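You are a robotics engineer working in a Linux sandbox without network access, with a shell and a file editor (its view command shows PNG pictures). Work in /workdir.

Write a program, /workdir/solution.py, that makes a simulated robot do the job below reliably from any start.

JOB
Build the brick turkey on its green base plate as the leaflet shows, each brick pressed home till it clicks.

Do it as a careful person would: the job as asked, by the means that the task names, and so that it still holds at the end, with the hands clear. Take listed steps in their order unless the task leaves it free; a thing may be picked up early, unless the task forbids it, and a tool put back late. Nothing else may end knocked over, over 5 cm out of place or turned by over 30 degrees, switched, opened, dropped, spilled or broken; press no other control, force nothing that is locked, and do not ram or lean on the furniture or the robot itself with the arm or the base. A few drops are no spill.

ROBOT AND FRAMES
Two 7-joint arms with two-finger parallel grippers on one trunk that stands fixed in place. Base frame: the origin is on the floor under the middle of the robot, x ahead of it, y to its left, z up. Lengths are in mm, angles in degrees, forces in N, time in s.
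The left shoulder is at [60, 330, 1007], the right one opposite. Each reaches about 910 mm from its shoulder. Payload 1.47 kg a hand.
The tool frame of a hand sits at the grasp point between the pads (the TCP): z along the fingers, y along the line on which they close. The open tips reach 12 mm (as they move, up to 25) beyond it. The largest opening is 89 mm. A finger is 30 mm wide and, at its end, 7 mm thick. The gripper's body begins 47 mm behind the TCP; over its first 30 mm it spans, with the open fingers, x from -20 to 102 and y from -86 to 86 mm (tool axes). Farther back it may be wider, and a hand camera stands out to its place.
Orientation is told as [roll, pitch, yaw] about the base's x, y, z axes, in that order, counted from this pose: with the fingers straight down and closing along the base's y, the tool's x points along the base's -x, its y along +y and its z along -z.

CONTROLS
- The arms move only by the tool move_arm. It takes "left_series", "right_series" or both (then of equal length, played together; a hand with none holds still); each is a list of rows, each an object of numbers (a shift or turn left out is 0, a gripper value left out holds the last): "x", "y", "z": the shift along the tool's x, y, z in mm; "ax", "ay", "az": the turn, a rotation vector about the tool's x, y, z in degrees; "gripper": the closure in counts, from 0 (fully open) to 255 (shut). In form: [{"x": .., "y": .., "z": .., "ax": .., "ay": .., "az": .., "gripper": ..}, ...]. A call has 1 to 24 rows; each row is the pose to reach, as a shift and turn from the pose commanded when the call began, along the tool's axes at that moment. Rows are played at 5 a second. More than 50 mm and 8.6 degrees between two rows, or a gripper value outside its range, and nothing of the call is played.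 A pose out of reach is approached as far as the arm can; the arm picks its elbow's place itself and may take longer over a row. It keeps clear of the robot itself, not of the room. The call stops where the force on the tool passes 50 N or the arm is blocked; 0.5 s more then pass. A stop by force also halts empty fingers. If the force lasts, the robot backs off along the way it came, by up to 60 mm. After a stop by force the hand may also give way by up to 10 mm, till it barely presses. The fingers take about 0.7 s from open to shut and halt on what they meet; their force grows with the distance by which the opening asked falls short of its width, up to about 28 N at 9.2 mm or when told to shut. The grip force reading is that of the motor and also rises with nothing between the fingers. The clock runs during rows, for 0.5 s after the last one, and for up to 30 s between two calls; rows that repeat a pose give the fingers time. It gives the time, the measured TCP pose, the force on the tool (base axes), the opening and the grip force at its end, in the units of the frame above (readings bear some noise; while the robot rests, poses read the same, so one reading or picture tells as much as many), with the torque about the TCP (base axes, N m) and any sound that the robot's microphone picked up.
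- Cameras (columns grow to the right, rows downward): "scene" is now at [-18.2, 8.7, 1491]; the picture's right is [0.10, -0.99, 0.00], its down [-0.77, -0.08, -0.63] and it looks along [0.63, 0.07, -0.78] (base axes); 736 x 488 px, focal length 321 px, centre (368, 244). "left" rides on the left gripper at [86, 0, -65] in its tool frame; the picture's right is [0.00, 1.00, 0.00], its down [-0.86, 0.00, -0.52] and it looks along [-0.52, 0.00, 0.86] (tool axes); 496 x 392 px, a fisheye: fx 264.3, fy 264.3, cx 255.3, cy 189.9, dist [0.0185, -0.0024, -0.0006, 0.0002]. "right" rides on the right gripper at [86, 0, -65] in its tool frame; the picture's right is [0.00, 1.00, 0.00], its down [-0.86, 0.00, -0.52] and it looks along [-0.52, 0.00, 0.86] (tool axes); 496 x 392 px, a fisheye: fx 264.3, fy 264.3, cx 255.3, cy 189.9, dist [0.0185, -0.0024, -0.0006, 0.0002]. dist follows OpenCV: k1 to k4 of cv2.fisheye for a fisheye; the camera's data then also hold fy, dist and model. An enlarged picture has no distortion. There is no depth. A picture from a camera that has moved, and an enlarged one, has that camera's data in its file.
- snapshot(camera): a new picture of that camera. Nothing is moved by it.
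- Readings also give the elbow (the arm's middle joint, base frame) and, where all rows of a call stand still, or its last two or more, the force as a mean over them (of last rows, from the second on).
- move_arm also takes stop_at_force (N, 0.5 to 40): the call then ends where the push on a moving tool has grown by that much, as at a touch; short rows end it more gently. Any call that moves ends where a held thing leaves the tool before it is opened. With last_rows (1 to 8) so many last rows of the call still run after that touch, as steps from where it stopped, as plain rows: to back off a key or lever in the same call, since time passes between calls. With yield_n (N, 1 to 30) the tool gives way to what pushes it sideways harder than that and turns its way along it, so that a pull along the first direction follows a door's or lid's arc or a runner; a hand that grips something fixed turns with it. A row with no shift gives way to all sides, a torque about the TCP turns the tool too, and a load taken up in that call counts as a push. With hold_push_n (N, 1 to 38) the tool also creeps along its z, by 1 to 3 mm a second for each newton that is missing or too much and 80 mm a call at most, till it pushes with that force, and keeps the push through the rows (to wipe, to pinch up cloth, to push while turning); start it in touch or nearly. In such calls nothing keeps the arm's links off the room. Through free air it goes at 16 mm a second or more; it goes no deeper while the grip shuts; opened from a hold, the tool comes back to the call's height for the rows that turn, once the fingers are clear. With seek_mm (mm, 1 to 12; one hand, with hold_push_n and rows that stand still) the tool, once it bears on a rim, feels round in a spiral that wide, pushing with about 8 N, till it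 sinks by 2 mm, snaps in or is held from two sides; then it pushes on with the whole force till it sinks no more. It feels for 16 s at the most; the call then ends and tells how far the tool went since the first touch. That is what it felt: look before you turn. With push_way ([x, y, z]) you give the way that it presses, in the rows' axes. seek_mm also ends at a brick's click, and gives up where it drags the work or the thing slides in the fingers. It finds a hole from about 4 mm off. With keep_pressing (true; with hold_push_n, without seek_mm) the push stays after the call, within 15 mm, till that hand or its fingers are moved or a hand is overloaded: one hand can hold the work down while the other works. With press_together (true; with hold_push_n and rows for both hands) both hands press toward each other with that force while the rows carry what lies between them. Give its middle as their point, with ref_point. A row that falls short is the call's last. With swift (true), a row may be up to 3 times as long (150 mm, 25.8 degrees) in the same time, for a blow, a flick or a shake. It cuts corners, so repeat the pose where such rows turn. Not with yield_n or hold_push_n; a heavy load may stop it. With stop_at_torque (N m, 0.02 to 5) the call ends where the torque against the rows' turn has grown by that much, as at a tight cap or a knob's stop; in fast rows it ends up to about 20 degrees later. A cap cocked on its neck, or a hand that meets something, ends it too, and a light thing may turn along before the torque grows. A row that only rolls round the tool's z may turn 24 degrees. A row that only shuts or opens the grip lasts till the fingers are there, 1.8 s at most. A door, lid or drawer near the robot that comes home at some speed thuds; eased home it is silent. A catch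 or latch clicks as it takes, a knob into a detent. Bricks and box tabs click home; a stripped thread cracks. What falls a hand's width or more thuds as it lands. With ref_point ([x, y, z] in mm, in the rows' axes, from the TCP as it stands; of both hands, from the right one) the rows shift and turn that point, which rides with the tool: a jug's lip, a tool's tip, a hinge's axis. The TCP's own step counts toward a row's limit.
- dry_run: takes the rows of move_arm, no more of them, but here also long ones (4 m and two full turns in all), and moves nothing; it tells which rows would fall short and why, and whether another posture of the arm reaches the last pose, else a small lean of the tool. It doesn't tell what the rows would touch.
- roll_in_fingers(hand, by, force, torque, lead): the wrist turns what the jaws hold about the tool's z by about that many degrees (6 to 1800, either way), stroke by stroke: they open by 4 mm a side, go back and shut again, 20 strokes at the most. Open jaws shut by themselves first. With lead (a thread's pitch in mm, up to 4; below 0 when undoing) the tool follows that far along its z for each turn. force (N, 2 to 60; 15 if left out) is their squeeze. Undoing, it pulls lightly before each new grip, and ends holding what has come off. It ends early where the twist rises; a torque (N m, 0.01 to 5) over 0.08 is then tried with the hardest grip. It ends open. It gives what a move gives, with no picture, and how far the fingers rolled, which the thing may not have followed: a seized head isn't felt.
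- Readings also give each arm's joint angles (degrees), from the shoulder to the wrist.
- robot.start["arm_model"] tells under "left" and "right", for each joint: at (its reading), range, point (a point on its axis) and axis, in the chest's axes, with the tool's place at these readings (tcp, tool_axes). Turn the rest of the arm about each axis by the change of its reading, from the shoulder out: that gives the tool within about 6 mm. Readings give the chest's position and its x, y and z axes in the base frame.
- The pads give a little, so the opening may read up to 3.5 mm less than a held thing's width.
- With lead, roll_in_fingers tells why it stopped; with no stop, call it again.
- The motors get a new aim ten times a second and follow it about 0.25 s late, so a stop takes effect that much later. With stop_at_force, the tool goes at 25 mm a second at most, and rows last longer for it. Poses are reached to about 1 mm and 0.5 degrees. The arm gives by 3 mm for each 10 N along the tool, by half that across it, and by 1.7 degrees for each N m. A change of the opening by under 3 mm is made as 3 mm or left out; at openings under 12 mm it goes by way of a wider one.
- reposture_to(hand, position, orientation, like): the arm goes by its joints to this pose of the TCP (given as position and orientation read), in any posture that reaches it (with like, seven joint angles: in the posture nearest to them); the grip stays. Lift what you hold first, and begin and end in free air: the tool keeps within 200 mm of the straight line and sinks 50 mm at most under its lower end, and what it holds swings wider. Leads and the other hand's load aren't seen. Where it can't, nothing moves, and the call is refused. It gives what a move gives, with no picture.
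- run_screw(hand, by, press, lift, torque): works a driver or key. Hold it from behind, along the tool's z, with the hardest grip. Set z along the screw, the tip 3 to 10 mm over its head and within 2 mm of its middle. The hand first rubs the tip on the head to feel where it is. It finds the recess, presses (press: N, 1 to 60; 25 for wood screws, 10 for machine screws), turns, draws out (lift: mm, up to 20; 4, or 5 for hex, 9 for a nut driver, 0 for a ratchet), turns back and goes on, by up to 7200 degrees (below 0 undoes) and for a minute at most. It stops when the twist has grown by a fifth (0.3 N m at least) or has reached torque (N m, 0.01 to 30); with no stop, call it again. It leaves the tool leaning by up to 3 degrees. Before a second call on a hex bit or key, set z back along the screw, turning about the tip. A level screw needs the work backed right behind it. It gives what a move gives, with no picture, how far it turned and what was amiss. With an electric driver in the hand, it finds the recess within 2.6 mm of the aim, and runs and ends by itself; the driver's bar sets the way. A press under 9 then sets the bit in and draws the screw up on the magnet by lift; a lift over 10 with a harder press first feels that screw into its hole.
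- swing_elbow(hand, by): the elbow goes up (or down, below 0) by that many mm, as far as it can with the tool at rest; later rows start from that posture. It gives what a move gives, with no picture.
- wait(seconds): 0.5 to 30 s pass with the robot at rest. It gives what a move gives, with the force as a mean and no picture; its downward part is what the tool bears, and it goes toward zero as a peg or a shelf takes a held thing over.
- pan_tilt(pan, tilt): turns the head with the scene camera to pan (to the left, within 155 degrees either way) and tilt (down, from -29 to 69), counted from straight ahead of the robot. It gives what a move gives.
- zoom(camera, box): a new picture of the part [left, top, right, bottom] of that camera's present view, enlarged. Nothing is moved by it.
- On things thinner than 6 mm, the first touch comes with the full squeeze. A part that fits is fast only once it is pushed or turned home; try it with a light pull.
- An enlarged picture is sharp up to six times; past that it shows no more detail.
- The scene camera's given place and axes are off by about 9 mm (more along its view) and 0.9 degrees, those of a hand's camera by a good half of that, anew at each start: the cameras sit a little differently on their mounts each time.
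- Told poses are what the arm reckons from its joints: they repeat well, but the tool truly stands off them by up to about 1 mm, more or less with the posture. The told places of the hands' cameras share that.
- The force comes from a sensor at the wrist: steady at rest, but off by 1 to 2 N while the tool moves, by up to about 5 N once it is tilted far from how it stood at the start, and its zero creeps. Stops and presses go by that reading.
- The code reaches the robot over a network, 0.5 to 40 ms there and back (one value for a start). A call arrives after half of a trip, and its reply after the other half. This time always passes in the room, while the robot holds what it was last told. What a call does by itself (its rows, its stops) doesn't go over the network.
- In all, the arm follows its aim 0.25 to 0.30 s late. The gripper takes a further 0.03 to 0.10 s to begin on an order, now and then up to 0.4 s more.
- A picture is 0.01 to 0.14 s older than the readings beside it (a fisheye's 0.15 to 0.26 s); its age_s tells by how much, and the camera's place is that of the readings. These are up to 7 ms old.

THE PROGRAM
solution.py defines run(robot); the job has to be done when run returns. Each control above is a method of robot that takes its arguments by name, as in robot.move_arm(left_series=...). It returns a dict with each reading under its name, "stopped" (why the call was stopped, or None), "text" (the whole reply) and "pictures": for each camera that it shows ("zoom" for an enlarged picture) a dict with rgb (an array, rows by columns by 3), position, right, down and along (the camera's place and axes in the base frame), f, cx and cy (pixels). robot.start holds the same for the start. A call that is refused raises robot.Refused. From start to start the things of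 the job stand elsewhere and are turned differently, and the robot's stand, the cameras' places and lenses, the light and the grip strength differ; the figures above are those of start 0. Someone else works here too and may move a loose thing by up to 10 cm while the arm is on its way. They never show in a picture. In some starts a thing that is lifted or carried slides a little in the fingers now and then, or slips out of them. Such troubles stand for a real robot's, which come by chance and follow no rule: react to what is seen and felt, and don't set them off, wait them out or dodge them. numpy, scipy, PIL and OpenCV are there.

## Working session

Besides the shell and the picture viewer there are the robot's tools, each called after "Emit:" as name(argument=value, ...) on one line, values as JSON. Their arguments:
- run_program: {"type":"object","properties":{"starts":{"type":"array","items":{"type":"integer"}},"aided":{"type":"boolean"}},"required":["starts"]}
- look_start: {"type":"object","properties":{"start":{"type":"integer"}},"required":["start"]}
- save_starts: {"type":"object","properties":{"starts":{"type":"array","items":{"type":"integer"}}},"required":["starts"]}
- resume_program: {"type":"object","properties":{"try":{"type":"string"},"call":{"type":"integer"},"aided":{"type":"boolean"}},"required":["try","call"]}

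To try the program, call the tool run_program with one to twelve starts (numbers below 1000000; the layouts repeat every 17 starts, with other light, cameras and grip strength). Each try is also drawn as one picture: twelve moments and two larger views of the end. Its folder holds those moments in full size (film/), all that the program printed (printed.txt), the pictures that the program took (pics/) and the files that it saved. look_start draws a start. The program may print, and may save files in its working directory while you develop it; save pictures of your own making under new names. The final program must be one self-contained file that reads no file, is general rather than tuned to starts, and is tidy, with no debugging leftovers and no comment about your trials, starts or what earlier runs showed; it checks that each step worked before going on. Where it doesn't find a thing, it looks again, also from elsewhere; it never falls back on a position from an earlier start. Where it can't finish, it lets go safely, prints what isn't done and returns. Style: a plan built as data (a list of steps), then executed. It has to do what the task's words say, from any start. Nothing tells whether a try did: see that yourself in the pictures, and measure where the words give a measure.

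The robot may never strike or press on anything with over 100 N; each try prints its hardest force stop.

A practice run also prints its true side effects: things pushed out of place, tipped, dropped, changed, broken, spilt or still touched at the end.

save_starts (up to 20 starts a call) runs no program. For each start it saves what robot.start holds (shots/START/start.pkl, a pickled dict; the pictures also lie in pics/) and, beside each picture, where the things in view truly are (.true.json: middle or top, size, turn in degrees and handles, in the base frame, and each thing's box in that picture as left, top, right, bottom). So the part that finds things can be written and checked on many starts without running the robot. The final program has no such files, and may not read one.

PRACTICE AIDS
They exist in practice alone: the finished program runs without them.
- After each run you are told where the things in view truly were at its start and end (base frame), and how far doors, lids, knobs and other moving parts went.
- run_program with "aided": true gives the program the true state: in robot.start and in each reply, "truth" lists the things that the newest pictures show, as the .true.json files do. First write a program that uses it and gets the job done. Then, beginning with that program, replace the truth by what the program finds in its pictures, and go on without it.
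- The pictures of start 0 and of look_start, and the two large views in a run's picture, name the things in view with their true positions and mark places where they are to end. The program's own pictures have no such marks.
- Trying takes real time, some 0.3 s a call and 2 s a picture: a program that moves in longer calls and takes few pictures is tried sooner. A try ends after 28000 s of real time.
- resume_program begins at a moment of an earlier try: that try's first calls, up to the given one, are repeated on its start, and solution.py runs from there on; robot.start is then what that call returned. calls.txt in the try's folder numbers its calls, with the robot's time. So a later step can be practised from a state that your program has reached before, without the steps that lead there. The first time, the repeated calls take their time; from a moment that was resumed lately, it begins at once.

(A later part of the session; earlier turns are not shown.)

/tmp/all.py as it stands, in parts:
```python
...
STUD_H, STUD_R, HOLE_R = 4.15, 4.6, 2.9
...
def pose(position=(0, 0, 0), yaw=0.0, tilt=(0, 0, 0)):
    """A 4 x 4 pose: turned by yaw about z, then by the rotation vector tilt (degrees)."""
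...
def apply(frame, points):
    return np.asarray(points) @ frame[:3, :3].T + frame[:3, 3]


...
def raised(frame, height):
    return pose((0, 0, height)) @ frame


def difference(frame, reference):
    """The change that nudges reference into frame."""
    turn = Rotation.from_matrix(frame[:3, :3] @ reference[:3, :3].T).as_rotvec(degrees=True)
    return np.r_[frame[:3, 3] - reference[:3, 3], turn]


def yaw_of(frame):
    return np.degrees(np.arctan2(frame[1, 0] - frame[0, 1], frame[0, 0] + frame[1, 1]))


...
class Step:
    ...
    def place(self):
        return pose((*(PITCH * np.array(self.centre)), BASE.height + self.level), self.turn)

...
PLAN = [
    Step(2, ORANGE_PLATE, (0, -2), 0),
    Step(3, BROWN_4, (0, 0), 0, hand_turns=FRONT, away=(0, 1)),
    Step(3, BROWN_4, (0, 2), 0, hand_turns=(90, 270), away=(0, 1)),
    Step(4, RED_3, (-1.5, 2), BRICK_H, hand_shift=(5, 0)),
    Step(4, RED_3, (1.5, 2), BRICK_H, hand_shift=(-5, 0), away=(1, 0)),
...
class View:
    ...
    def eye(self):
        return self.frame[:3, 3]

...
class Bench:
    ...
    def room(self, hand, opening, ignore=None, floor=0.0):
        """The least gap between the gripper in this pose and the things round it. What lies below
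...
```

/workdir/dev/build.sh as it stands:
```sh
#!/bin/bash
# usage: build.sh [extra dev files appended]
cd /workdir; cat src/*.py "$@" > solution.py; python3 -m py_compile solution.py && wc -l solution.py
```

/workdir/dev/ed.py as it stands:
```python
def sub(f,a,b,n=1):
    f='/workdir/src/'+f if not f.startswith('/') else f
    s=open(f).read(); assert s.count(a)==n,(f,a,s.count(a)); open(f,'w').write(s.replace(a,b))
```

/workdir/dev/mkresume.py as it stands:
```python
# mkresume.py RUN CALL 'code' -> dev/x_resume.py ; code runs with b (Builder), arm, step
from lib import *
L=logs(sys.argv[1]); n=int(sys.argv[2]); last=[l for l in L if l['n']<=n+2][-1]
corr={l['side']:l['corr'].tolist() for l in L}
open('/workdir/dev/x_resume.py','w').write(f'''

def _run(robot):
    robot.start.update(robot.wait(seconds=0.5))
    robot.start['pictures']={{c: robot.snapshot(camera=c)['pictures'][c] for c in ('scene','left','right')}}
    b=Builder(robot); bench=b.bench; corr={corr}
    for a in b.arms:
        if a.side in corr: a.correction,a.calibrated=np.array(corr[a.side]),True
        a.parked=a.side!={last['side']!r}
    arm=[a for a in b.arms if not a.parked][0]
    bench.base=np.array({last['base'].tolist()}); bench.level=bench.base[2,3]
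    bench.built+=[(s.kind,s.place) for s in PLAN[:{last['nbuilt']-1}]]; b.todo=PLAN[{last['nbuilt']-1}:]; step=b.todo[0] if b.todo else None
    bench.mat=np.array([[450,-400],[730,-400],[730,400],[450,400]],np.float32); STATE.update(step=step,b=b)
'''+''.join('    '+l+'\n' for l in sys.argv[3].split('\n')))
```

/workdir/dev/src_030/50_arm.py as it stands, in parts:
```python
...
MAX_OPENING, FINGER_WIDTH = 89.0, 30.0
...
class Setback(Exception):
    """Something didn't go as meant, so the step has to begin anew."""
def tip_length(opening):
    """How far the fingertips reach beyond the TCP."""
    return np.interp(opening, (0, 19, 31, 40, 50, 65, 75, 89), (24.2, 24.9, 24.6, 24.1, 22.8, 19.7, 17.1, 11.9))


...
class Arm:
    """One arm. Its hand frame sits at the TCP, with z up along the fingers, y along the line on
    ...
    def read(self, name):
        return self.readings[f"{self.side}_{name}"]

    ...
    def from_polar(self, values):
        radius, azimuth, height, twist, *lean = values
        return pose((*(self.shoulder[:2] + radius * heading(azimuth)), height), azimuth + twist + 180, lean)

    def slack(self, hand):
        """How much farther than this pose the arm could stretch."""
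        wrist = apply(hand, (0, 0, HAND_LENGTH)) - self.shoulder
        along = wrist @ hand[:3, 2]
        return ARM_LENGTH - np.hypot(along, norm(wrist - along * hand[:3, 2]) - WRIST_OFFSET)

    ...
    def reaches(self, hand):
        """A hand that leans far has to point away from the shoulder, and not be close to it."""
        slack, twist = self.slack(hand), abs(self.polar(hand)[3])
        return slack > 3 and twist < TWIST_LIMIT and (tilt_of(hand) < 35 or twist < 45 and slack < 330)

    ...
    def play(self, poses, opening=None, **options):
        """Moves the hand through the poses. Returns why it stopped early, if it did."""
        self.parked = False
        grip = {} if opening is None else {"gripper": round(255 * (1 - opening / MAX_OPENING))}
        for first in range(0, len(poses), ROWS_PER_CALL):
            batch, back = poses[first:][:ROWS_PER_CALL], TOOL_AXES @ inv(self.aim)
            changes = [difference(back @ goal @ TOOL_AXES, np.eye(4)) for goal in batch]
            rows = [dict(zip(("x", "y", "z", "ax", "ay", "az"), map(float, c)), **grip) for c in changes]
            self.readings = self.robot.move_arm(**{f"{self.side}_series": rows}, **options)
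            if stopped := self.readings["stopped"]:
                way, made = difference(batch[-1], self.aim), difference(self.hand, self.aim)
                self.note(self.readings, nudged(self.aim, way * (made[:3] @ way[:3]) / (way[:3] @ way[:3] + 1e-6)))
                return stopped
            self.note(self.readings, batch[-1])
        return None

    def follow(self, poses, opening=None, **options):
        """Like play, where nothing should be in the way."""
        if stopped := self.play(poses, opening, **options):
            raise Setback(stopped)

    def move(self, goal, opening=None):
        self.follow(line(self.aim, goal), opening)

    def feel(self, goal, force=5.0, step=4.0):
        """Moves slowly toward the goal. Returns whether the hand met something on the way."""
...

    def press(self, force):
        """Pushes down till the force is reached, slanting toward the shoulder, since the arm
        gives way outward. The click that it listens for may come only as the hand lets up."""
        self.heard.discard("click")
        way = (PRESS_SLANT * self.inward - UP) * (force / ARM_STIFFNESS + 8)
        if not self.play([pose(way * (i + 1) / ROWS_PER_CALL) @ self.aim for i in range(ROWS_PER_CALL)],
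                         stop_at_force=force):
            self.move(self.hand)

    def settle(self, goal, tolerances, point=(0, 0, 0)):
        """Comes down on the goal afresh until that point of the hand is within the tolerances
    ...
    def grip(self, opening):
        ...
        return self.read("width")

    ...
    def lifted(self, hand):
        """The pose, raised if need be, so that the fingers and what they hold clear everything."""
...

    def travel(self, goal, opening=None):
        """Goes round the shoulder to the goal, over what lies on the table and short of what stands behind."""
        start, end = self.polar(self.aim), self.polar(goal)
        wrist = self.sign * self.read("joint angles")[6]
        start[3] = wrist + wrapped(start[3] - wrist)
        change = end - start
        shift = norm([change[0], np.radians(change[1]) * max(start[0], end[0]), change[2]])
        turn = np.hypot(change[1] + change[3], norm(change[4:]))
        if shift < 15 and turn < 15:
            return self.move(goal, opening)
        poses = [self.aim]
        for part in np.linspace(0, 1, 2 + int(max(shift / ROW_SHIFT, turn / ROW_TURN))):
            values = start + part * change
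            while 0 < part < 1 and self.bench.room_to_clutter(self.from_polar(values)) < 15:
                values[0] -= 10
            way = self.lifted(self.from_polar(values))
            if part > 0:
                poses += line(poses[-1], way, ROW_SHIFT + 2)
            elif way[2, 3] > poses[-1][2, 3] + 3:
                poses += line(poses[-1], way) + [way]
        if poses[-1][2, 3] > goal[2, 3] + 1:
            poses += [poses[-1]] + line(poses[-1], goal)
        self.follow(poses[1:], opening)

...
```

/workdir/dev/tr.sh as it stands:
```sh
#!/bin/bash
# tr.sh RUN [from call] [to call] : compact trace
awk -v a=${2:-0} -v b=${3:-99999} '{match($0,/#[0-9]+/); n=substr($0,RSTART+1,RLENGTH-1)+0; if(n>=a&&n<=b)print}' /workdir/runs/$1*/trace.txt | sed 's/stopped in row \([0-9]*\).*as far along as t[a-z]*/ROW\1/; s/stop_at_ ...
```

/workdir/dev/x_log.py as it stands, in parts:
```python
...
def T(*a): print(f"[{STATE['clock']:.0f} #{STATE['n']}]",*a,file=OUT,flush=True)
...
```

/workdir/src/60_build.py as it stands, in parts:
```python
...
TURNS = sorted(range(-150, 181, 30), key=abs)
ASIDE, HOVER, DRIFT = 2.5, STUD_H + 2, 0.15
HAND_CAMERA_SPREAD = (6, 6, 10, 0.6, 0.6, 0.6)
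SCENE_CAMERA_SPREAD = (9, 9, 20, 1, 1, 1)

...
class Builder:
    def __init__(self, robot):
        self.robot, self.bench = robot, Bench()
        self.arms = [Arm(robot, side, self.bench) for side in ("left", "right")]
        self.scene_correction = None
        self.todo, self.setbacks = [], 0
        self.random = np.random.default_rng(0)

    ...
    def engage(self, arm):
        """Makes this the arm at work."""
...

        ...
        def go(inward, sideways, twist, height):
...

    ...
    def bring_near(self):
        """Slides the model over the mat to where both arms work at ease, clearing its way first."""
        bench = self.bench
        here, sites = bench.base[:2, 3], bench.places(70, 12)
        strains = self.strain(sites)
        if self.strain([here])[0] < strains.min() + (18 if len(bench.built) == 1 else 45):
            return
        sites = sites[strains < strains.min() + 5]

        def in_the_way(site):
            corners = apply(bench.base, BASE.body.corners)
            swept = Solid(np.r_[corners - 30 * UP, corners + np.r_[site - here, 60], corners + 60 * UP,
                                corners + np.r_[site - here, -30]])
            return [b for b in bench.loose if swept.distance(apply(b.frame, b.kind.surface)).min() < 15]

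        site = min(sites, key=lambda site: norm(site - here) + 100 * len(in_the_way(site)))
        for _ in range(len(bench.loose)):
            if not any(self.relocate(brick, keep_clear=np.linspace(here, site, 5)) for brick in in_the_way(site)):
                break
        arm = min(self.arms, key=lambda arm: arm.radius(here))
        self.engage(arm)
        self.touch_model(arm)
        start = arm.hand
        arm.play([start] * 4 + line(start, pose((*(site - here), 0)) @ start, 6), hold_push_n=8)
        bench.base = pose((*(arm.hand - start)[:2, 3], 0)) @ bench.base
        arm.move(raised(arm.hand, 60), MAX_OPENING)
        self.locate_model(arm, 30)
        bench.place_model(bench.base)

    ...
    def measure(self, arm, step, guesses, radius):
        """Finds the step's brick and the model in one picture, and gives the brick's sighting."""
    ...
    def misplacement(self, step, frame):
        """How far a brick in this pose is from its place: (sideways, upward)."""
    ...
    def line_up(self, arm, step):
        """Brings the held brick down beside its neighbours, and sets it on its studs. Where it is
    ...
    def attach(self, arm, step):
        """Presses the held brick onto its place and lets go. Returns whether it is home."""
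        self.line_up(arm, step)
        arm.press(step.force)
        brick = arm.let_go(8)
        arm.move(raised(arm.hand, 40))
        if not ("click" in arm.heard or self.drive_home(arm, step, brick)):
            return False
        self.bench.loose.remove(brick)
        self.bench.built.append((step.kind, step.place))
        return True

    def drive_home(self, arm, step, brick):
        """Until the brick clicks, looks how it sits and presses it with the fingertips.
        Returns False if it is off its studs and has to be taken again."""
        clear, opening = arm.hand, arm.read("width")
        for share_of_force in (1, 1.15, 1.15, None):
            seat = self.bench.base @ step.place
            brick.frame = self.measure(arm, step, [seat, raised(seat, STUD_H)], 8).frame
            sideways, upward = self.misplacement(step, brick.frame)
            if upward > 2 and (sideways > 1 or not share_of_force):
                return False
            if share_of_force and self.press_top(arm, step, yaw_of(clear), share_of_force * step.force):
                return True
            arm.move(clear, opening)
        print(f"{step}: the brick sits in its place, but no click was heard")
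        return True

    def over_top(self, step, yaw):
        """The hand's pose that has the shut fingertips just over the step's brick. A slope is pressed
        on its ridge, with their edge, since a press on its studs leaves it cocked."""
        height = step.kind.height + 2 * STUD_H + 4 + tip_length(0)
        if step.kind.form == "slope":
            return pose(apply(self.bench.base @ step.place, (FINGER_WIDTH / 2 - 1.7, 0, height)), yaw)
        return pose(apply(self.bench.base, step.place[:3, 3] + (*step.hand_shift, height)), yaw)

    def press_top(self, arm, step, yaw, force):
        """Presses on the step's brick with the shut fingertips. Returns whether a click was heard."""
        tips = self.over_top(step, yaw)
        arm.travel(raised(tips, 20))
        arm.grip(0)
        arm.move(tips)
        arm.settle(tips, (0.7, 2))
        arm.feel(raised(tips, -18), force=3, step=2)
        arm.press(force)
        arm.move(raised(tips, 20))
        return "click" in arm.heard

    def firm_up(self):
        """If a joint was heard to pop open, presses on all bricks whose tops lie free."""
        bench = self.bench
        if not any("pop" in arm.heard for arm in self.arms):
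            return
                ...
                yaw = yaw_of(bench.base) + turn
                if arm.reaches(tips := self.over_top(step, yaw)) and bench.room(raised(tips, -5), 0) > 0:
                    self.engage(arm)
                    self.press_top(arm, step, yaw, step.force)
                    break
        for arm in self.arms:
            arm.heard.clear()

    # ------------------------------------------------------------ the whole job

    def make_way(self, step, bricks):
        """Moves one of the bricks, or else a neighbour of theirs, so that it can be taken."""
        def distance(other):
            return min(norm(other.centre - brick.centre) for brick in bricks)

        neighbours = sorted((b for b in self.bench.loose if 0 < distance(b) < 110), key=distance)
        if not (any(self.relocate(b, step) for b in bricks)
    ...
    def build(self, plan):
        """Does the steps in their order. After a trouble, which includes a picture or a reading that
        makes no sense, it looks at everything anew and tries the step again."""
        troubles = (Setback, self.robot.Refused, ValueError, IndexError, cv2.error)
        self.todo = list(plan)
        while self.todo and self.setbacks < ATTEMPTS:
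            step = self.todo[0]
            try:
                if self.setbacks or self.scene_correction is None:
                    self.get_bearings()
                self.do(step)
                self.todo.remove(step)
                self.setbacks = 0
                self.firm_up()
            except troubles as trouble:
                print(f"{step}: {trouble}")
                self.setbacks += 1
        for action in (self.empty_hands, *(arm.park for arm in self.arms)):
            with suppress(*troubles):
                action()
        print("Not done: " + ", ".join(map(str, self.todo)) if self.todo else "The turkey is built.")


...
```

```bash
cd /workdir/dev && cat > /tmp/e3.py <<'E'
from ed import sub
A,B='50_arm.py','60_build.py'
s=open('/workdir/src/'+B).read()
a=s.index("    def drive_home(self"); b=s.index("    # ------------------------------------------------------------ the whole job")
s=s[:a]+'''    def drive_home(self, arm, step, brick):
        """Until the brick clicks, looks how it sits and presses it with the fingertips: in the middle,
        then on either side, in case it is cocked. Returns False if it is off its studs and has to
        be taken again."""
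        clear, opening = arm.hand, arm.read("width")
        for aside in (*PRESS_OFFSETS, *PRESS_OFFSETS, None):
            seat = self.bench.base @ step.place
            brick.frame = self.measure(arm, step, [seat, raised(seat, STUD_H)], 8).frame
            sideways, upward = self.misplacement(step, brick.frame)
            if upward > 2 and (sideways > 1 or aside is None):
                return False
            if aside is not None and self.press_top(arm, self.over_top(step, yaw_of(clear), aside), step.force):
                return True
            arm.move(clear, opening)
        print(f"{step}: the brick sits in its place, but no click was heard")
        return True

    def over_top(self, step, yaw, aside):
        """The hand's pose that has the shut fingertips just over the step's brick. A slope is pressed
        on its ridge, with their edge, since a press on its studs leaves it cocked."""
        height = step.kind.height + 2 * STUD_H + 4 + tip_length(0)
        if step.kind.form == "slope":
            middle = apply(step.place, (FINGER_WIDTH / 2 - 1.7, 0, height))
        else:
            middle = step.place[:3, 3] + (*step.hand_shift, height)
        return pose(apply(self.bench.base, middle), yaw) @ pose((0, aside, 0))

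    @staticmethod
    def press_top(arm, tips, force):
        """Presses with the shut fingertips on what lies just under that pose. Returns whether it clicked."""
        arm.heard.discard("click")
        arm.travel(raised(tips, 20))
        arm.grip(0)
        arm.move(tips)
        arm.settle(tips, (0.7, 2))
        arm.feel(raised(tips, -18), force=3, step=2)
        arm.press(force)
        arm.move(raised(tips, 20))
        return "click" in arm.heard

    def press_again(self, step, aside):
        """Presses on a built brick if its top lies free. Returns whether it clicked."""
        for arm, turn in product(sorted(self.arms, key=lambda arm: arm.parked), step.hand_turns):
            tips = self.over_top(step, yaw_of(self.bench.base) + turn, aside)
            if arm.reaches(tips) and self.bench.room(raised(tips, -5), 0) > 0:
                self.engage(arm)
                return self.press_top(arm, tips, step.force)
        return False

    def firm_up(self):
        """If a joint was heard to pop open, presses all over the model until it has clicked again."""
        if not any("pop" in arm.heard for arm in self.arms):
            return
        for aside in PRESS_OFFSETS:
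            if sum(self.press_again(step, aside) for step in reversed(self.done)):
                break
        else:
            print("A joint was heard to pop, and no click since.")
        for arm in self.arms:
            arm.heard.clear()

'''+s[b:]
open('/workdir/src/'+B,'w').write(s)
sub(B,"""ASIDE, HOVER, DRIFT = 2.5, STUD_H + 2, 0.15
""","""ASIDE, HOVER, DRIFT = 2.5, STUD_H + 2, 0.15
PRESS_OFFSETS = (0, 6, -6)
""")
sub(B,"        self.todo, self.setbacks = [], 0\n","        self.todo, self.done, self.setbacks = [], [], 0\n")
sub(B,"                self.todo.remove(step)\n","                self.done.append(self.todo.pop(0))\n")
sub(B,"""        \"\"\"Presses the held brick onto its place and lets go. Returns whether it is home.\"\"\"
        self.line_up(arm, step)
""","""        \"\"\"Presses the held brick onto its place and lets go. Returns whether it is home.
        The click may come only as the hand lets up.\"\"\"
        self.line_up(arm, step)
        arm.heard.discard("click")
""")
sub(A,"""        gives way outward. The click that it listens for may come only as the hand lets up.\"\"\"
        self.heard.discard("click")
""","""        gives way outward.\"\"\"
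""")
sub(B,"(*PRESS_OFFSETS, *PRESS_OFFSETS, None)","(*PRESS_OFFSETS, 0, None)")
sub('/workdir/dev/mkresume.py',"b.todo=PLAN[{last['nbuilt']-1}:];","b.todo=PLAN[{last['nbuilt']-1}:]; b.done=PLAN[:{last['nbuilt']-1}]; b.scene_correction=np.eye(4);")
E
PYTHONPATH=. python3 /tmp/e3.py && timeout 200 python3 mock.py 3 && python3 mkresume.py 030_start81 104 'brick=Brick(step.kind,bench.base@step.place); bench.loose.append(brick); print(b.drive_home(arm,step,brick)); arm.move(raised(arm.hand,6),39); b.measure(arm,step,[bench.base@step.place],8)' && cd .. && dev/build.sh dev/x_log.py dev/x_resume.py
```

```text
3 The turkey is built.
     15 {'survey': 3} clock 372 cpu 9
1792 solution.py
```

Emit:
resume_program(try="030_start81", call=104)

```text
start 81: the program ran to its end; ended at 183 s after 15 calls; force stops 0; side effects: none; picture: runs/031_start81/film.png
truly, at the start (base frame, mm): green base plate middle [659.0, -85.0, 753.0], turned 61.0 degrees; orange two-by-four building plate middle [740.0, 133.0, 753.0], turned -171.0 degrees; brown two-by-four brick middle [526.0, -91.0, 760.0], turned -4.0 degrees; brown two-by-four brick middle [582.0, -438.0, 760.0], turned 84.0 degrees; red two-by-three brick middle [498.0, -323.0, 760.0], turned 111.0 degrees; red two-by-three brick middle [680.0, 213.0, 760.0], turned 119.0 degrees; brown two-by-four brick middle [534.0, -199.0, 760.0], turned -15.0 degrees; orange two-by-four brick middle [668.0, -278.0, 760.0], turned -33.0 degrees; orange two-by-four brick middle [647.0, 130.0, 760.0], turned 144.0 degrees; yellow two-by-four brick middle [722.0, 298.0, 760.0], turned -82.0 degrees; yellow two-by-two sloped brick middle [516.0, 27.0, 760.0], turned 153.0 degrees; yellow two-by-two sloped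 brick middle [466.0, 160.0, 760.0], turned 45.0 degrees; red two-by-two brick middle [577.0, 238.0, 760.0], turned -36.0 degrees; yellow two-by-three building plate middle [516.0, 350.0, 750.0], turned 52.0 degrees; brown two-by-two brick middle [641.0, 56.0, 760.0], turned 90.0 degrees; black round brick middle [573.0, 76.0, 760.0], turned -92.0 degrees
truly, at the end (base frame, mm): green base plate middle [582.0, -49.0, 753.0], turned 60.0 degrees; orange two-by-four building plate middle [610.0, -66.0, 760.0], turned -120.0 degrees; brown two-by-four brick middle [591.0, -338.0, 760.0], turned -4.0 degrees; brown two-by-four brick middle [582.0, -438.0, 760.0], turned 84.0 degrees; red two-by-three brick middle [498.0, -323.0, 760.0], turned 111.0 degrees; red two-by-three brick middle [680.0, 213.0, 760.0], turned 119.0 degrees; brown two-by-four brick middle [534.0, -199.0, 760.0], turned -15.0 degrees; orange two-by-four brick middle [668.0, -278.0, 760.0], turned -33.0 degrees; orange two-by-four brick middle [647.0, 130.0, 760.0], turned 144.0 degrees; yellow two-by-four brick middle [722.0, 298.0, 760.0], turned -82.0 degrees; yellow two-by-two sloped brick middle [516.0, 27.0, 760.0], turned 153.0 degrees; yellow two-by-two sloped brick middle [466.0, 160.0, 760.0], turned 45.0 degrees; red two-by-two brick middle [577.0, 238.0, 760.0], turned -36.0 degrees; brown two-by-two brick middle [642.0, 56.0, 760.0], turned 90.0 degrees; black round brick middle [573.0, 76.0, 760.0], turned -92.0 degrees; play board middle [615.0, -75.0, 744.0], turned -90.0 degrees
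True
```

```bash
cd /workdir && W=150 dev/tr.sh 031_start81 | grep -E "measured|PRESSED|heard|stop'" | head -20
```

```text
[171 #6] measured [-0.07 0.1 0.7 2.84 0.31 0. ]
[176 #10] move l 9 {'stop': 3} [609.6, -66.0, 790.3] [-0.1, 0.1, -120.1] F [0.2, 0.3, 0.9] w 0.0 17.4 ROW5 tool got 
[180 #11] move l 20 {'stop': 28.0} [609.6, -66.1, 789.4] [0.8, -0.1, -120.1] F [-0.2, 0.6, 1.4] w 0.0 17.6 ROW18 tool got {'heard': 'click'}
[180 #11] PRESSED step 2 (orange 2x4 plate) tips click True 
[183 #15] measured [0.12 0.04 0.22 0.22 0.07 0.03]
```

```bash
cd /workdir/dev && python3 mkresume.py 030_start81 104 'globals()["PRESS_OFFSETS"]=(6,-6); brick=Brick(step.kind,bench.base@step.place); bench.loose.append(brick); print(b.drive_home(arm,step,brick)); arm.move(raised(arm.hand,6),39); b.measure(arm,step,[bench.base@step.place],8)' && cd .. && dev/build.sh dev/x_log.py dev/x_resume.py
```

```text
1792 solution.py
```

Emit:
resume_program(try="030_start81", call=104)

```text
start 81: the program ran to its end; ended at 198 s after 26 calls; force stops 0; side effects: none; picture: runs/032_start81/film.png
truly, at the start (base frame, mm): green base plate middle [659.0, -85.0, 753.0], turned 61.0 degrees; orange two-by-four building plate middle [740.0, 133.0, 753.0], turned -171.0 degrees; brown two-by-four brick middle [526.0, -91.0, 760.0], turned -4.0 degrees; brown two-by-four brick middle [582.0, -438.0, 760.0], turned 84.0 degrees; red two-by-three brick middle [498.0, -323.0, 760.0], turned 111.0 degrees; red two-by-three brick middle [680.0, 213.0, 760.0], turned 119.0 degrees; brown two-by-four brick middle [534.0, -199.0, 760.0], turned -15.0 degrees; orange two-by-four brick middle [668.0, -278.0, 760.0], turned -33.0 degrees; orange two-by-four brick middle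 [647.0, 130.0, 760.0], turned 144.0 degrees; yellow two-by-four brick middle [722.0, 298.0, 760.0], turned -82.0 degrees; yellow two-by-two sloped brick middle [516.0, 27.0, 760.0], turned 153.0 degrees; yellow two-by-two sloped brick middle [466.0, 160.0, 760.0], turned 45.0 degrees; red two-by-two brick middle [577.0, 238.0, 760.0], turned -36.0 degrees; yellow two-by-three building plate middle [516.0, 350.0, 750.0], turned 52.0 degrees; brown two-by-two brick middle [641.0, 56.0, 760.0], turned 90.0 degrees; black round brick middle [573.0, 76.0, 760.0], turned -92.0 degrees
truly, at the end (base frame, mm): green base plate middle [584.0, -50.0, 753.0], turned 60.0 degrees; orange two-by-four building plate middle [611.0, -65.0, 760.0], turned -120.0 degrees; brown two-by-four brick middle [591.0, -338.0, 760.0], turned -4.0 degrees; brown two-by-four brick middle [582.0, -438.0, 760.0], turned 84.0 degrees; red two-by-three brick middle [498.0, -323.0, 760.0], turned 111.0 degrees; red two-by-three brick middle [680.0, 213.0, 760.0], turned 119.0 degrees; brown two-by-four brick middle [534.0, -199.0, 760.0], turned -15.0 degrees; orange two-by-four brick middle [668.0, -278.0, 760.0], turned -33.0 degrees; orange two-by-four brick middle [647.0, 130.0, 760.0], turned 144.0 degrees; yellow two-by-four brick middle [722.0, 298.0, 760.0], turned -82.0 degrees; yellow two-by-two sloped brick middle [516.0, 27.0, 760.0], turned 153.0 degrees; yellow two-by-two sloped brick middle [466.0, 160.0, 760.0], turned 45.0 degrees; red two-by-two brick middle [577.0, 238.0, 760.0], turned -36.0 degrees; brown two-by-two brick middle [642.0, 56.0, 760.0], turned 90.0 degrees; black round brick middle [573.0, 76.0, 760.0], turned -92.0 degrees; play board middle [615.0, -75.0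, 744.0], turned -90.0 degrees
True
```

```bash
cd /workdir && W=150 dev/tr.sh 032_start81 | grep -E "measured|PRESSED|heard|stop'" | head -20
```

```text
[171 #6] measured [-0.08 0.1 0.68 2.87 0.31 0.01]
[178 #12] move l 9 {'stop': 3} [614.9, -69.3, 790.0] [0.0, -0.3, -120.6] F [-0.2, 0.2, 0.3] w 0.0 18.0 ROW7 tool got 
[181 #13] move l 20 {'stop': 28.0} [614.4, -68.6, 789.9] [0.8, -0.4, -120.6] F [-0.8, 0.2, 2.1] w 0.0 17.7 ROW16 tool got 
[181 #13] PRESSED step 2 (orange 2x4 plate) tips click False 
[186 #17] measured [-0.13 0.1 0.6 2.83 0.38 -0.01]
[191 #21] move l 9 {'stop': 3} [605.4, -62.2, 790.7] [-0.1, -0.2, -120.1] F [0.1, -0.3, 0.5] w 0.0 18.3 ROW7 tool got 
[195 #22] move l 20 {'stop': 28.0} [605.0, -62.0, 789.5] [0.4, -0.3, -120.1] F [-0.4, 0.6, 1.7] w 0.0 16.6 ROW17 tool got {'heard': 'click'}
[195 #22] PRESSED step 2 (orange 2x4 plate) tips click True 
[198 #26] measured [ 0.17 0.03 0.4 -0.3 0.21 0.02]
```

```bash
cd /workdir; for a in "73 318 324" "76 217 222" "79 50 55" "80 62 67"; do set -- $a; echo "== $1"; W=160 dev/tr.sh 030_start$1 $2 $3 | grep -v "do step\|pick$" | tail -9; done
```

```text
== 73
[483 #319] move l 1 [433.5, 82.6, 804.6] [0.1, 0.0, 15.8] F [-0.5, -0.1, -0.2] w 43.5 0.1 
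[485 #320] move l 5 {'stop': 5} [433.5, 82.5, 780.4] [0.1, 0.1, 15.8] F [-0.4, 0.1, -0.2] w 43.5 0.1 
[486 #321] move l 1 [433.5, 82.5, 780.4] [0.1, 0.0, 15.8] F [-0.4, 0.1, -0.2] w 31.6 27.6 
[486 #321] held [ 0.2 -0.2 -32.9] yaw -90.3 tilt [-0.1 0. ] [-1.5, 18.1, 34.2, 132.7, -18.5, 33.7, -117.2]
[486 #321] attach step 11 (black round brick)
[490 #322] move l 15 [516.9, -39.2, 888.4] [0.1, 0.0, 97.2] F [-0.5, 0.0, -0.4] w 31.6 28.0 
[491 #324] spot black round brick 1 ('0.64 0.75', [-0.7, 1.3, 1.2, -0.4, -0.2, 0.1], '[516.3 -37.7 856.7] yaw 7.0 tilt [-0.4 -0.1]')
[491 #324] SETBACK in measure the black round brick isn't where it should be
[491 #324] empty
== 76
[332 #217] move l 1 [533.2, 83.1, 863.2] [-0.3, 0.0, 86.6] F [0.4, 0.0, -0.4] w 39.7 0.1 
[332 #217] home True [12.9, 19.2, 15.9, 111.0, -6.9, 50.4, -61.1]
[332 #217] way left yellow 2x4 brick [704.9 420.9 747.9] yaw 172.2 tilt [ 0.2 -0. ] cost 98 opening 43.4
[336 #218] move l 13 [704.9, 420.7, 823.9] [0.0, -0.2, 171.9] F [-0.3, 0.6, -0.2] w 43.5 0.0 
[337 #220] spot yellow 2x4 brick 1 ('0.88 0.94', [0.7, -0.1, -0.0, 0.1, 0.1, 0.2], '[705.6 420.8 747.9] yaw 172.5 tilt [0.3 0.1]')
[338 #221] move l 1 [706.1, 420.9, 804.5] [0.0, -0.2, 172.4] F [0.0, 0.0, -0.6] w 43.5 0.1 
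[340 #222] move l 5 {'stop': 5} [705.9, 420.7, 783.0] [-0.1, -0.2, 172.4] F [-0.1, 0.2, 0.5] w 43.5 0.1 stopped in row 5 ( 
[340 #222] SETBACK in pick the fingers met something beside the yellow 2x4 brick
[340 #222] empty
== 79
[83 #50] move l 10 [622.7, 136.1, 815.1] [0.0, 0.0, 80.0] F [0.0, -0.5, 0.6] w 0.0 23.2 
[86 #51] move l 19 {'stop': 3} [622.5, 135.7, 783.4] [0.1, 0.0, 80.0] F [-0.4, 0.0, 0.7] w 0.0 22.8 stopped in row 13 
[90 #52] move l 19 {'push': 8} [556.8, 76.9, 783.4] [-0.4, 0.1, 80.0] F [0.7, -0.7, 7.5] w 0.0 22.8 
[92 #53] move l 2 [556.2, 77.1, 838.1] [-0.5, 0.2, 80.0] F [0.1, -0.1, 0.2] w 88.8 0.1 
[92 #55] spot green base plate 1 None
[92 #55] SETBACK in do the model isn't where it was
[92 #55] empty
== 80
[103 #62] move r 1 [559.4, 177.1, 799.7] [0.2, 0.1, -90.5] F [0.1, -0.3, 0.2] w 43.2 0.1 
[106 #63] move r 11 {'stop': 3} [560.2, 176.5, 771.6] [0.2, 0.1, -90.5] F [0.0, 0.0, 0.9] w 43.7 0.3 stopped in row 11 
[107 #64] move r 2 [558.9, 176.8, 774.9] [-0.2, 0.1, -90.5] F [-0.2, -0.2, 0.3] w 43.2 0.0 
[108 #65] move r 2 [559.4, 176.6, 773.6] [-0.2, 0.1, -90.5] F [-0.3, -0.2, 0.2] w 43.2 0.0 
[110 #66] move r 1 [559.4, 176.9, 772.7] [-0.2, 0.1, -90.5] F [0.0, -0.1, 0.2] w 0.0 20.1 
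[111 #67] move r 1 [559.1, 177.0, 771.9] [-0.2, 0.1, -90.5] F [-0.1, -0.1, 0.1] w 42.8 0.0 
[111 #67] SETBACK in pick the fingers didn't close on the orange 2x4 plate
[111 #67] empty
```

```bash
cd /workdir && grep -E "orange 2x4 plate" runs/030_start80/trace.txt | sed 's/  */ /g' | cut -c1-170 | head -8; W=160 dev/tr.sh 030_start79 39 61 | grep -E "green|base|touch" | cut -c1-150; for s in 78 80; do n=$(grep -m1 "home False" runs/030_start$s/trace.txt | sed 's/.*#\([0-9]*\)\].*/\1/'); [ -n "$n" ] && echo "== $s" && W=150 dev/tr.sh 030_start$s $((n-14)) $n | grep -E "in hand|settled|TOUCH|PRESSED|measured"; done
```

```text
[45 #38] loose orange 2x4 plate [557.6 175.3 748.2] yaw 89.8 tilt [ 0.7 -0.3]
[64 #41] do step 2 (orange 2x4 plate)
[98 #58] way right orange 2x4 plate [557.6 175.3 748.2] yaw 89.8 tilt [ 0.7 -0.3] cost 86 opening 43.4
[101 #61] spot orange 2x4 plate 1 ('0.91 0.96', [1.7, 1.0, -0.4, -1.0, 0.2, -0.4], '[559.3 176.3 747.8] yaw 89.5 tilt [-0.3 -0.1]')
[111 #67] SETBACK in pick the fingers didn't close on the orange 2x4 plate
[119 #75] loose orange 2x4 plate [552.8 106.2 748.1] yaw 89.7 tilt [ 0.5 -0.4]
[138 #78] do step 2 (orange 2x4 plate)
[138 #78] way right orange 2x4 plate [552.8 106.2 748.1] yaw 89.7 tilt [ 0.5 -0.4] cost 82 opening 43.4
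[80 #49] touch
[92 #55] spot green base plate 1 None
[98 #59] spot green base plate 1 ('0.88 0.96', [-33.5, -37.2, -0.2, 0.0, -0.1, -0.3], '[523.3 39.8 749.6] yaw 133.0 tilt [-0. 0.1]')
== 78
[379 #250] in hand [ 0.8 0.4 -32. ] yaw 179.5 tilt [-1.5 1.8] rel [-3.08 -0.01 37.17 -1.85 1.99 -0.64]
[383 #253] settled [-0.19 0.33 6.34 -0.14 -0.2 -0.01]
[385 #254] TOUCH [-0.69 0.02 3.65 -0.14 -0.2 -0.11]
[386 #255] settled [ 0.11 0.01 6.06 0.36 -0.19 0.1 ]
[387 #256] TOUCH [-0.29 0.05 4.26 0.26 -0.2 -0. ]
[390 #257] PRESSED step 7 (yellow sloped brick) grip click False [-0.41 -0.13 3.93 -0.24 0.2 -0.02]
[394 #261] measured [-1.02 -1.39 4.48 0.32 -0.05 0.18]
== 80
[591 #367] in hand [ 4.1 1.1 -33. ] yaw -90.3 tilt [ 0.2 -0.1] rel [158.37 -21. -4.13 -0.02 0.05 -21.82]
[594 #370] in hand [ 4.1 0.9 -32.4] yaw -90.2 tilt [ 0.2 -0.1] rel [ 0.43 -0.88 30.73 -0.28 -0.17 -0.11]
[599 #373] settled [-0.08 -0.05 5.46 0.02 0.33 -0.11]
[600 #374] TOUCH [-0.2 -0.42 3.76 0.02 0.23 -0.11]
[604 #375] PRESSED step 10 (brown 2x2 brick) grip click False [-0.36 0.18 1.83 -0.38 0.13 -0.11]
[607 #379] measured [ 0.1 -1.32 4.36 0.58 0.13 -0.05]
```

```bash
cd /workdir && W=210 dev/tr.sh 030_start80 357 370 | cut -c1-210
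```

```text
[578 #357] move l 1 [590.1, -29.6, 838.3] [-0.1, 0.3, 130.3] F [0.4, 0.0, -0.1] w 39.6 0.0 
[579 #358] move l 1 [589.7, -29.2, 877.8] [-0.1, 0.3, 130.3] F [0.3, -0.2, -0.2] w 39.6 0.0 
[579 #358] home True [26.3, 38.4, 11.1, 78.3, -7.7, 63.8, -11.4]
[579 #358] do step 10 (brown 2x2 brick)
[579 #358] pick
[579 #358] way left brown 2x2 brick [723.7 55.2 748.1] yaw 18.5 tilt [ 0.3 -1.2] cost 150 opening 43.4
[582 #359] move l 9 [724.3, 51.9, 825.9] [-1.2, -0.2, 108.6] F [0.2, -0.3, 0.0] w 42.8 0.1 
[584 #361] spot brown 2x2 brick 1 ('0.94 0.94', [1.3, -0.2, -0.3, -0.3, 0.9, -0.4], '[725. 54.9 747.8] yaw 18.1 tilt [ 0.1 -0.3]')
[585 #362] move l 1 [725.2, 52.4, 805.3] [-0.1, 0.1, 108.1] F [0.5, -0.7, -0.6] w 42.8 0.0 
[587 #363] move l 6 {'stop': 5} [726.0, 52.3, 779.5] [-0.2, 0.1, 108.1] F [0.2, -0.2, 0.6] w 42.8 0.0 
[588 #364] move l 1 [726.0, 52.3, 779.4] [-0.2, 0.1, 108.1] F [0.2, -0.3, 0.6] w 31.5 27.9 
[588 #364] held [ 2.9 0.3 -31.6] yaw -89.9 tilt [ 0.2 -0.1] [21.0, 71.5, 5.1, 35.3, -5.1, 73.2, -47.8]
[588 #364] attach step 10 (brown 2x2 brick)
[590 #365] move l 11 [724.3, 52.8, 846.7] [-0.2, 0.1, 108.1] F [0.1, -0.3, -0.1] w 31.5 27.7 
[591 #367] spot brown 2x2 brick 1 ('0.80 0.92', [-0.6, 0.8, -1.5, -0.5, -0.5, -0.7], '[722.6 56.2 813.6] yaw 17.5 tilt [-0.5 -0.5]')
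[591 #367] spot green base plate 14 ('0.83 0.81', [-1.8, 2.0, -0.6, -0.0, -0.1, -0.0], '[587.1 -28.3 747.1] yaw 39.6 tilt [ 0. -0.1]')
[591 #367] in hand [ 4.1 1.1 -33. ] yaw -90.3 tilt [ 0.2 -0.1] rel [158.37 -21. -4.13 -0.02 0.05 -21.82]
[594 #368] move l 4 [592.3, -32.7, 881.6] [-0.3, 0.3, 129.9] F [0.2, -0.2, 0.3] w 31.5 27.4 
[594 #370] spot brown 2x2 brick 1 ('0.88 0.91', [-0.1, 0.3, 0.2, -0.2, -0.4, -0.1], '[589.1 -30. 848.8] yaw 39.5 tilt [-0.3 -0.6]')
[594 #370] spot green base plate 14 ('0.80 0.82', [0.9, -1.0, 0.5, 0.1, 0.1, 0.1], '[588. -29.4 747.6] yaw 39.7 tilt [0.1 0. ]')
[594 #370] in hand [ 4.1 0.9 -32.4] yaw -90.2 tilt [ 0.2 -0.1] rel [ 0.43 -0.88 30.73 -0.28 -0.17 -0.11]
```

```bash
cd /workdir/dev && cat > /tmp/e4.py <<'E'
from ed import sub
A,B='50_arm.py','60_build.py'
sub(A,"""        \"\"\"Moves the hand through the poses. Returns why it stopped early, if it did.\"\"\"
""","""        \"\"\"Moves the hand through the poses. Returns why it stopped early or fell short, if it did.\"\"\"
""")
sub(A,"""            self.note(self.readings, batch[-1])
        return None
""","""            self.note(self.readings, batch[-1])
            if norm(difference(self.aim, batch[-1])[:3]) > 12:
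                return "the arm fell short"
        return None
""")
sub(A,"""    def follow(self, poses, opening=None, **options):
        \"\"\"Like play, where nothing should be in the way.\"\"\"
        if stopped := self.play(poses, opening, **options):
""","""    def follow(self, poses, opening=None):
        \"\"\"Like play, where nothing should be in the way.\"\"\"
        if stopped := self.play(poses, opening):
""")
sub(A,"""            way = self.lifted(self.from_polar(values))
""","""            while self.slack(way := self.lifted(self.from_polar(values))) < 2 and values[0] > 500:
                values[0] -= 3
""")
sub(B,"""        start = arm.hand
        arm.play([start]""","""        start = arm.hand
        if abs(start[2, 3] - tip_length(0) - bench.top) > STUD_H + 2.5:
            raise Setback("the fingers didn't meet the model")
        arm.play([start]""")
s=open('x_log.py').read()
s+="""
_note=Arm.note
def note(arm,readings,aim):
    _note(arm,readings,aim); d=difference(arm.aim,aim)
    if not readings.get('stopped') and (norm(d[:3])>4 or norm(d[3:])>3): T('  SHORT',d,readings['text'][:300].replace('\\n',' '))
Arm.note=note
"""
open('x_log.py','w').write(s)
E
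PYTHONPATH=. python3 /tmp/e4.py; (timeout 500 python3 mock.py 0 3 4 5 6:1 4:2 8:2 > /tmp/m1.txt 2>&1 &) ; timeout 500 python3 mock.py 7:3 8 10:1 11 15:1 15:2 11:2| paste - -; sleep 5; cat /tmp/m1.txt | paste - -; cd ..; dev/build.sh dev/x_log.py; cp -r src dev/src_033
```

```text
7:3 The turkey is built.	     15 {'survey': 5, 'set_down': 3, 'tipped': 2} clock 433 cpu 12
8 The turkey is built.	     15 {'survey': 3, 'drag': 98} clock 379 cpu 9
10:1 The turkey is built.	     15 {'survey': 5, 'set_down': 2, 'tipped': 2} clock 416 cpu 12
11 The turkey is built.	     15 {'twist ': 1, 'survey': 3, 'set_down': 1, 'drag': 91} clock 388 cpu 11
15:1 The turkey is built.	     15 {'twist ': 1, 'survey': 5, 'set_down': 8, 'tipped': 2, 'drag': 128} clock 541 cpu 26
15:2 The turkey is built.	     15 {'twist ': 1, 'survey': 3, 'set_down': 7, 'drag': 128} clock 499 cpu 18
11:2 The turkey is built.	     15 {'twist ': 1, 'survey': 3, 'set_down': 1, 'drag': 91} clock 390 cpu 10
0 The turkey is built.	     15 {'twist ': 1, 'survey': 3, 'set_down': 2, 'drag': 69} clock 428 cpu 13
3 The turkey is built.	     15 {'survey': 3} clock 372 cpu 9
4 The turkey is built.	     15 {'survey': 3, 'set_down': 2, 'drag': 70} clock 427 cpu 12
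5 The turkey is built.	     15 {'survey': 3} clock 374 cpu 9
6:1 The turkey is built.	     15 {'twist ': 1, 'survey': 5, 'set_down': 2, 'tipped': 2} clock 399 cpu 13
4:2 The turkey is built.	     15 {'survey': 3, 'set_down': 2, 'drag': 70} clock 429 cpu 11
8:2 The turkey is built.	     15 {'survey': 3, 'drag': 98} clock 379 cpu 8
1789 solution.py
```

```bash
cd /workdir; ls; wc -l solution.py src/*.py; cat dev/build.sh; cat dev/sum.sh; ls runs | tail -5
```

```text
__pycache__
dev
layouts.txt
pics
runs
shots
solution.py
src
start0
  1789 solution.py
    27 src/00_head.py
   161 src/10_geometry.py
    13 src/20_kinds.py
    44 src/25_plan.py
   128 src/30_view.py
   215 src/40_find.py
   247 src/45_bench.py
   229 src/50_arm.py
    88 src/55_grips.py
   565 src/60_build.py
  3506 total
#!/bin/bash
# usage: build.sh [extra dev files appended]
cd /workdir; cat src/*.py "$@" > solution.py; python3 -m py_compile solution.py && wc -l solution.py
#!/bin/bash
# sum.sh RUNPREFIX : per start click summary + anomalies
for d in /workdir/runs/$1*; do echo "== $(basename $d): grip-click $(grep -c 'grip click True' $d/trace.txt) tips-click $(grep -c 'tips click True' $d/trace.txt) touches $(grep -c TOUCH $d/trace.txt) homes $(grep -c 'home True' $d/trace.txt) setdowns $(grep -c set_down $d/trace.txt)"
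grep -E "REPLAN|STRAY|FIRM|click False|SETBACK|home False|HEARD|Error|'heard': '[^c]" $d/trace.txt | sed 's/  */ /g' | cut -c1-${W:-130}; done
030_start82
030_start83
030_start84
031_start81
032_start81
```

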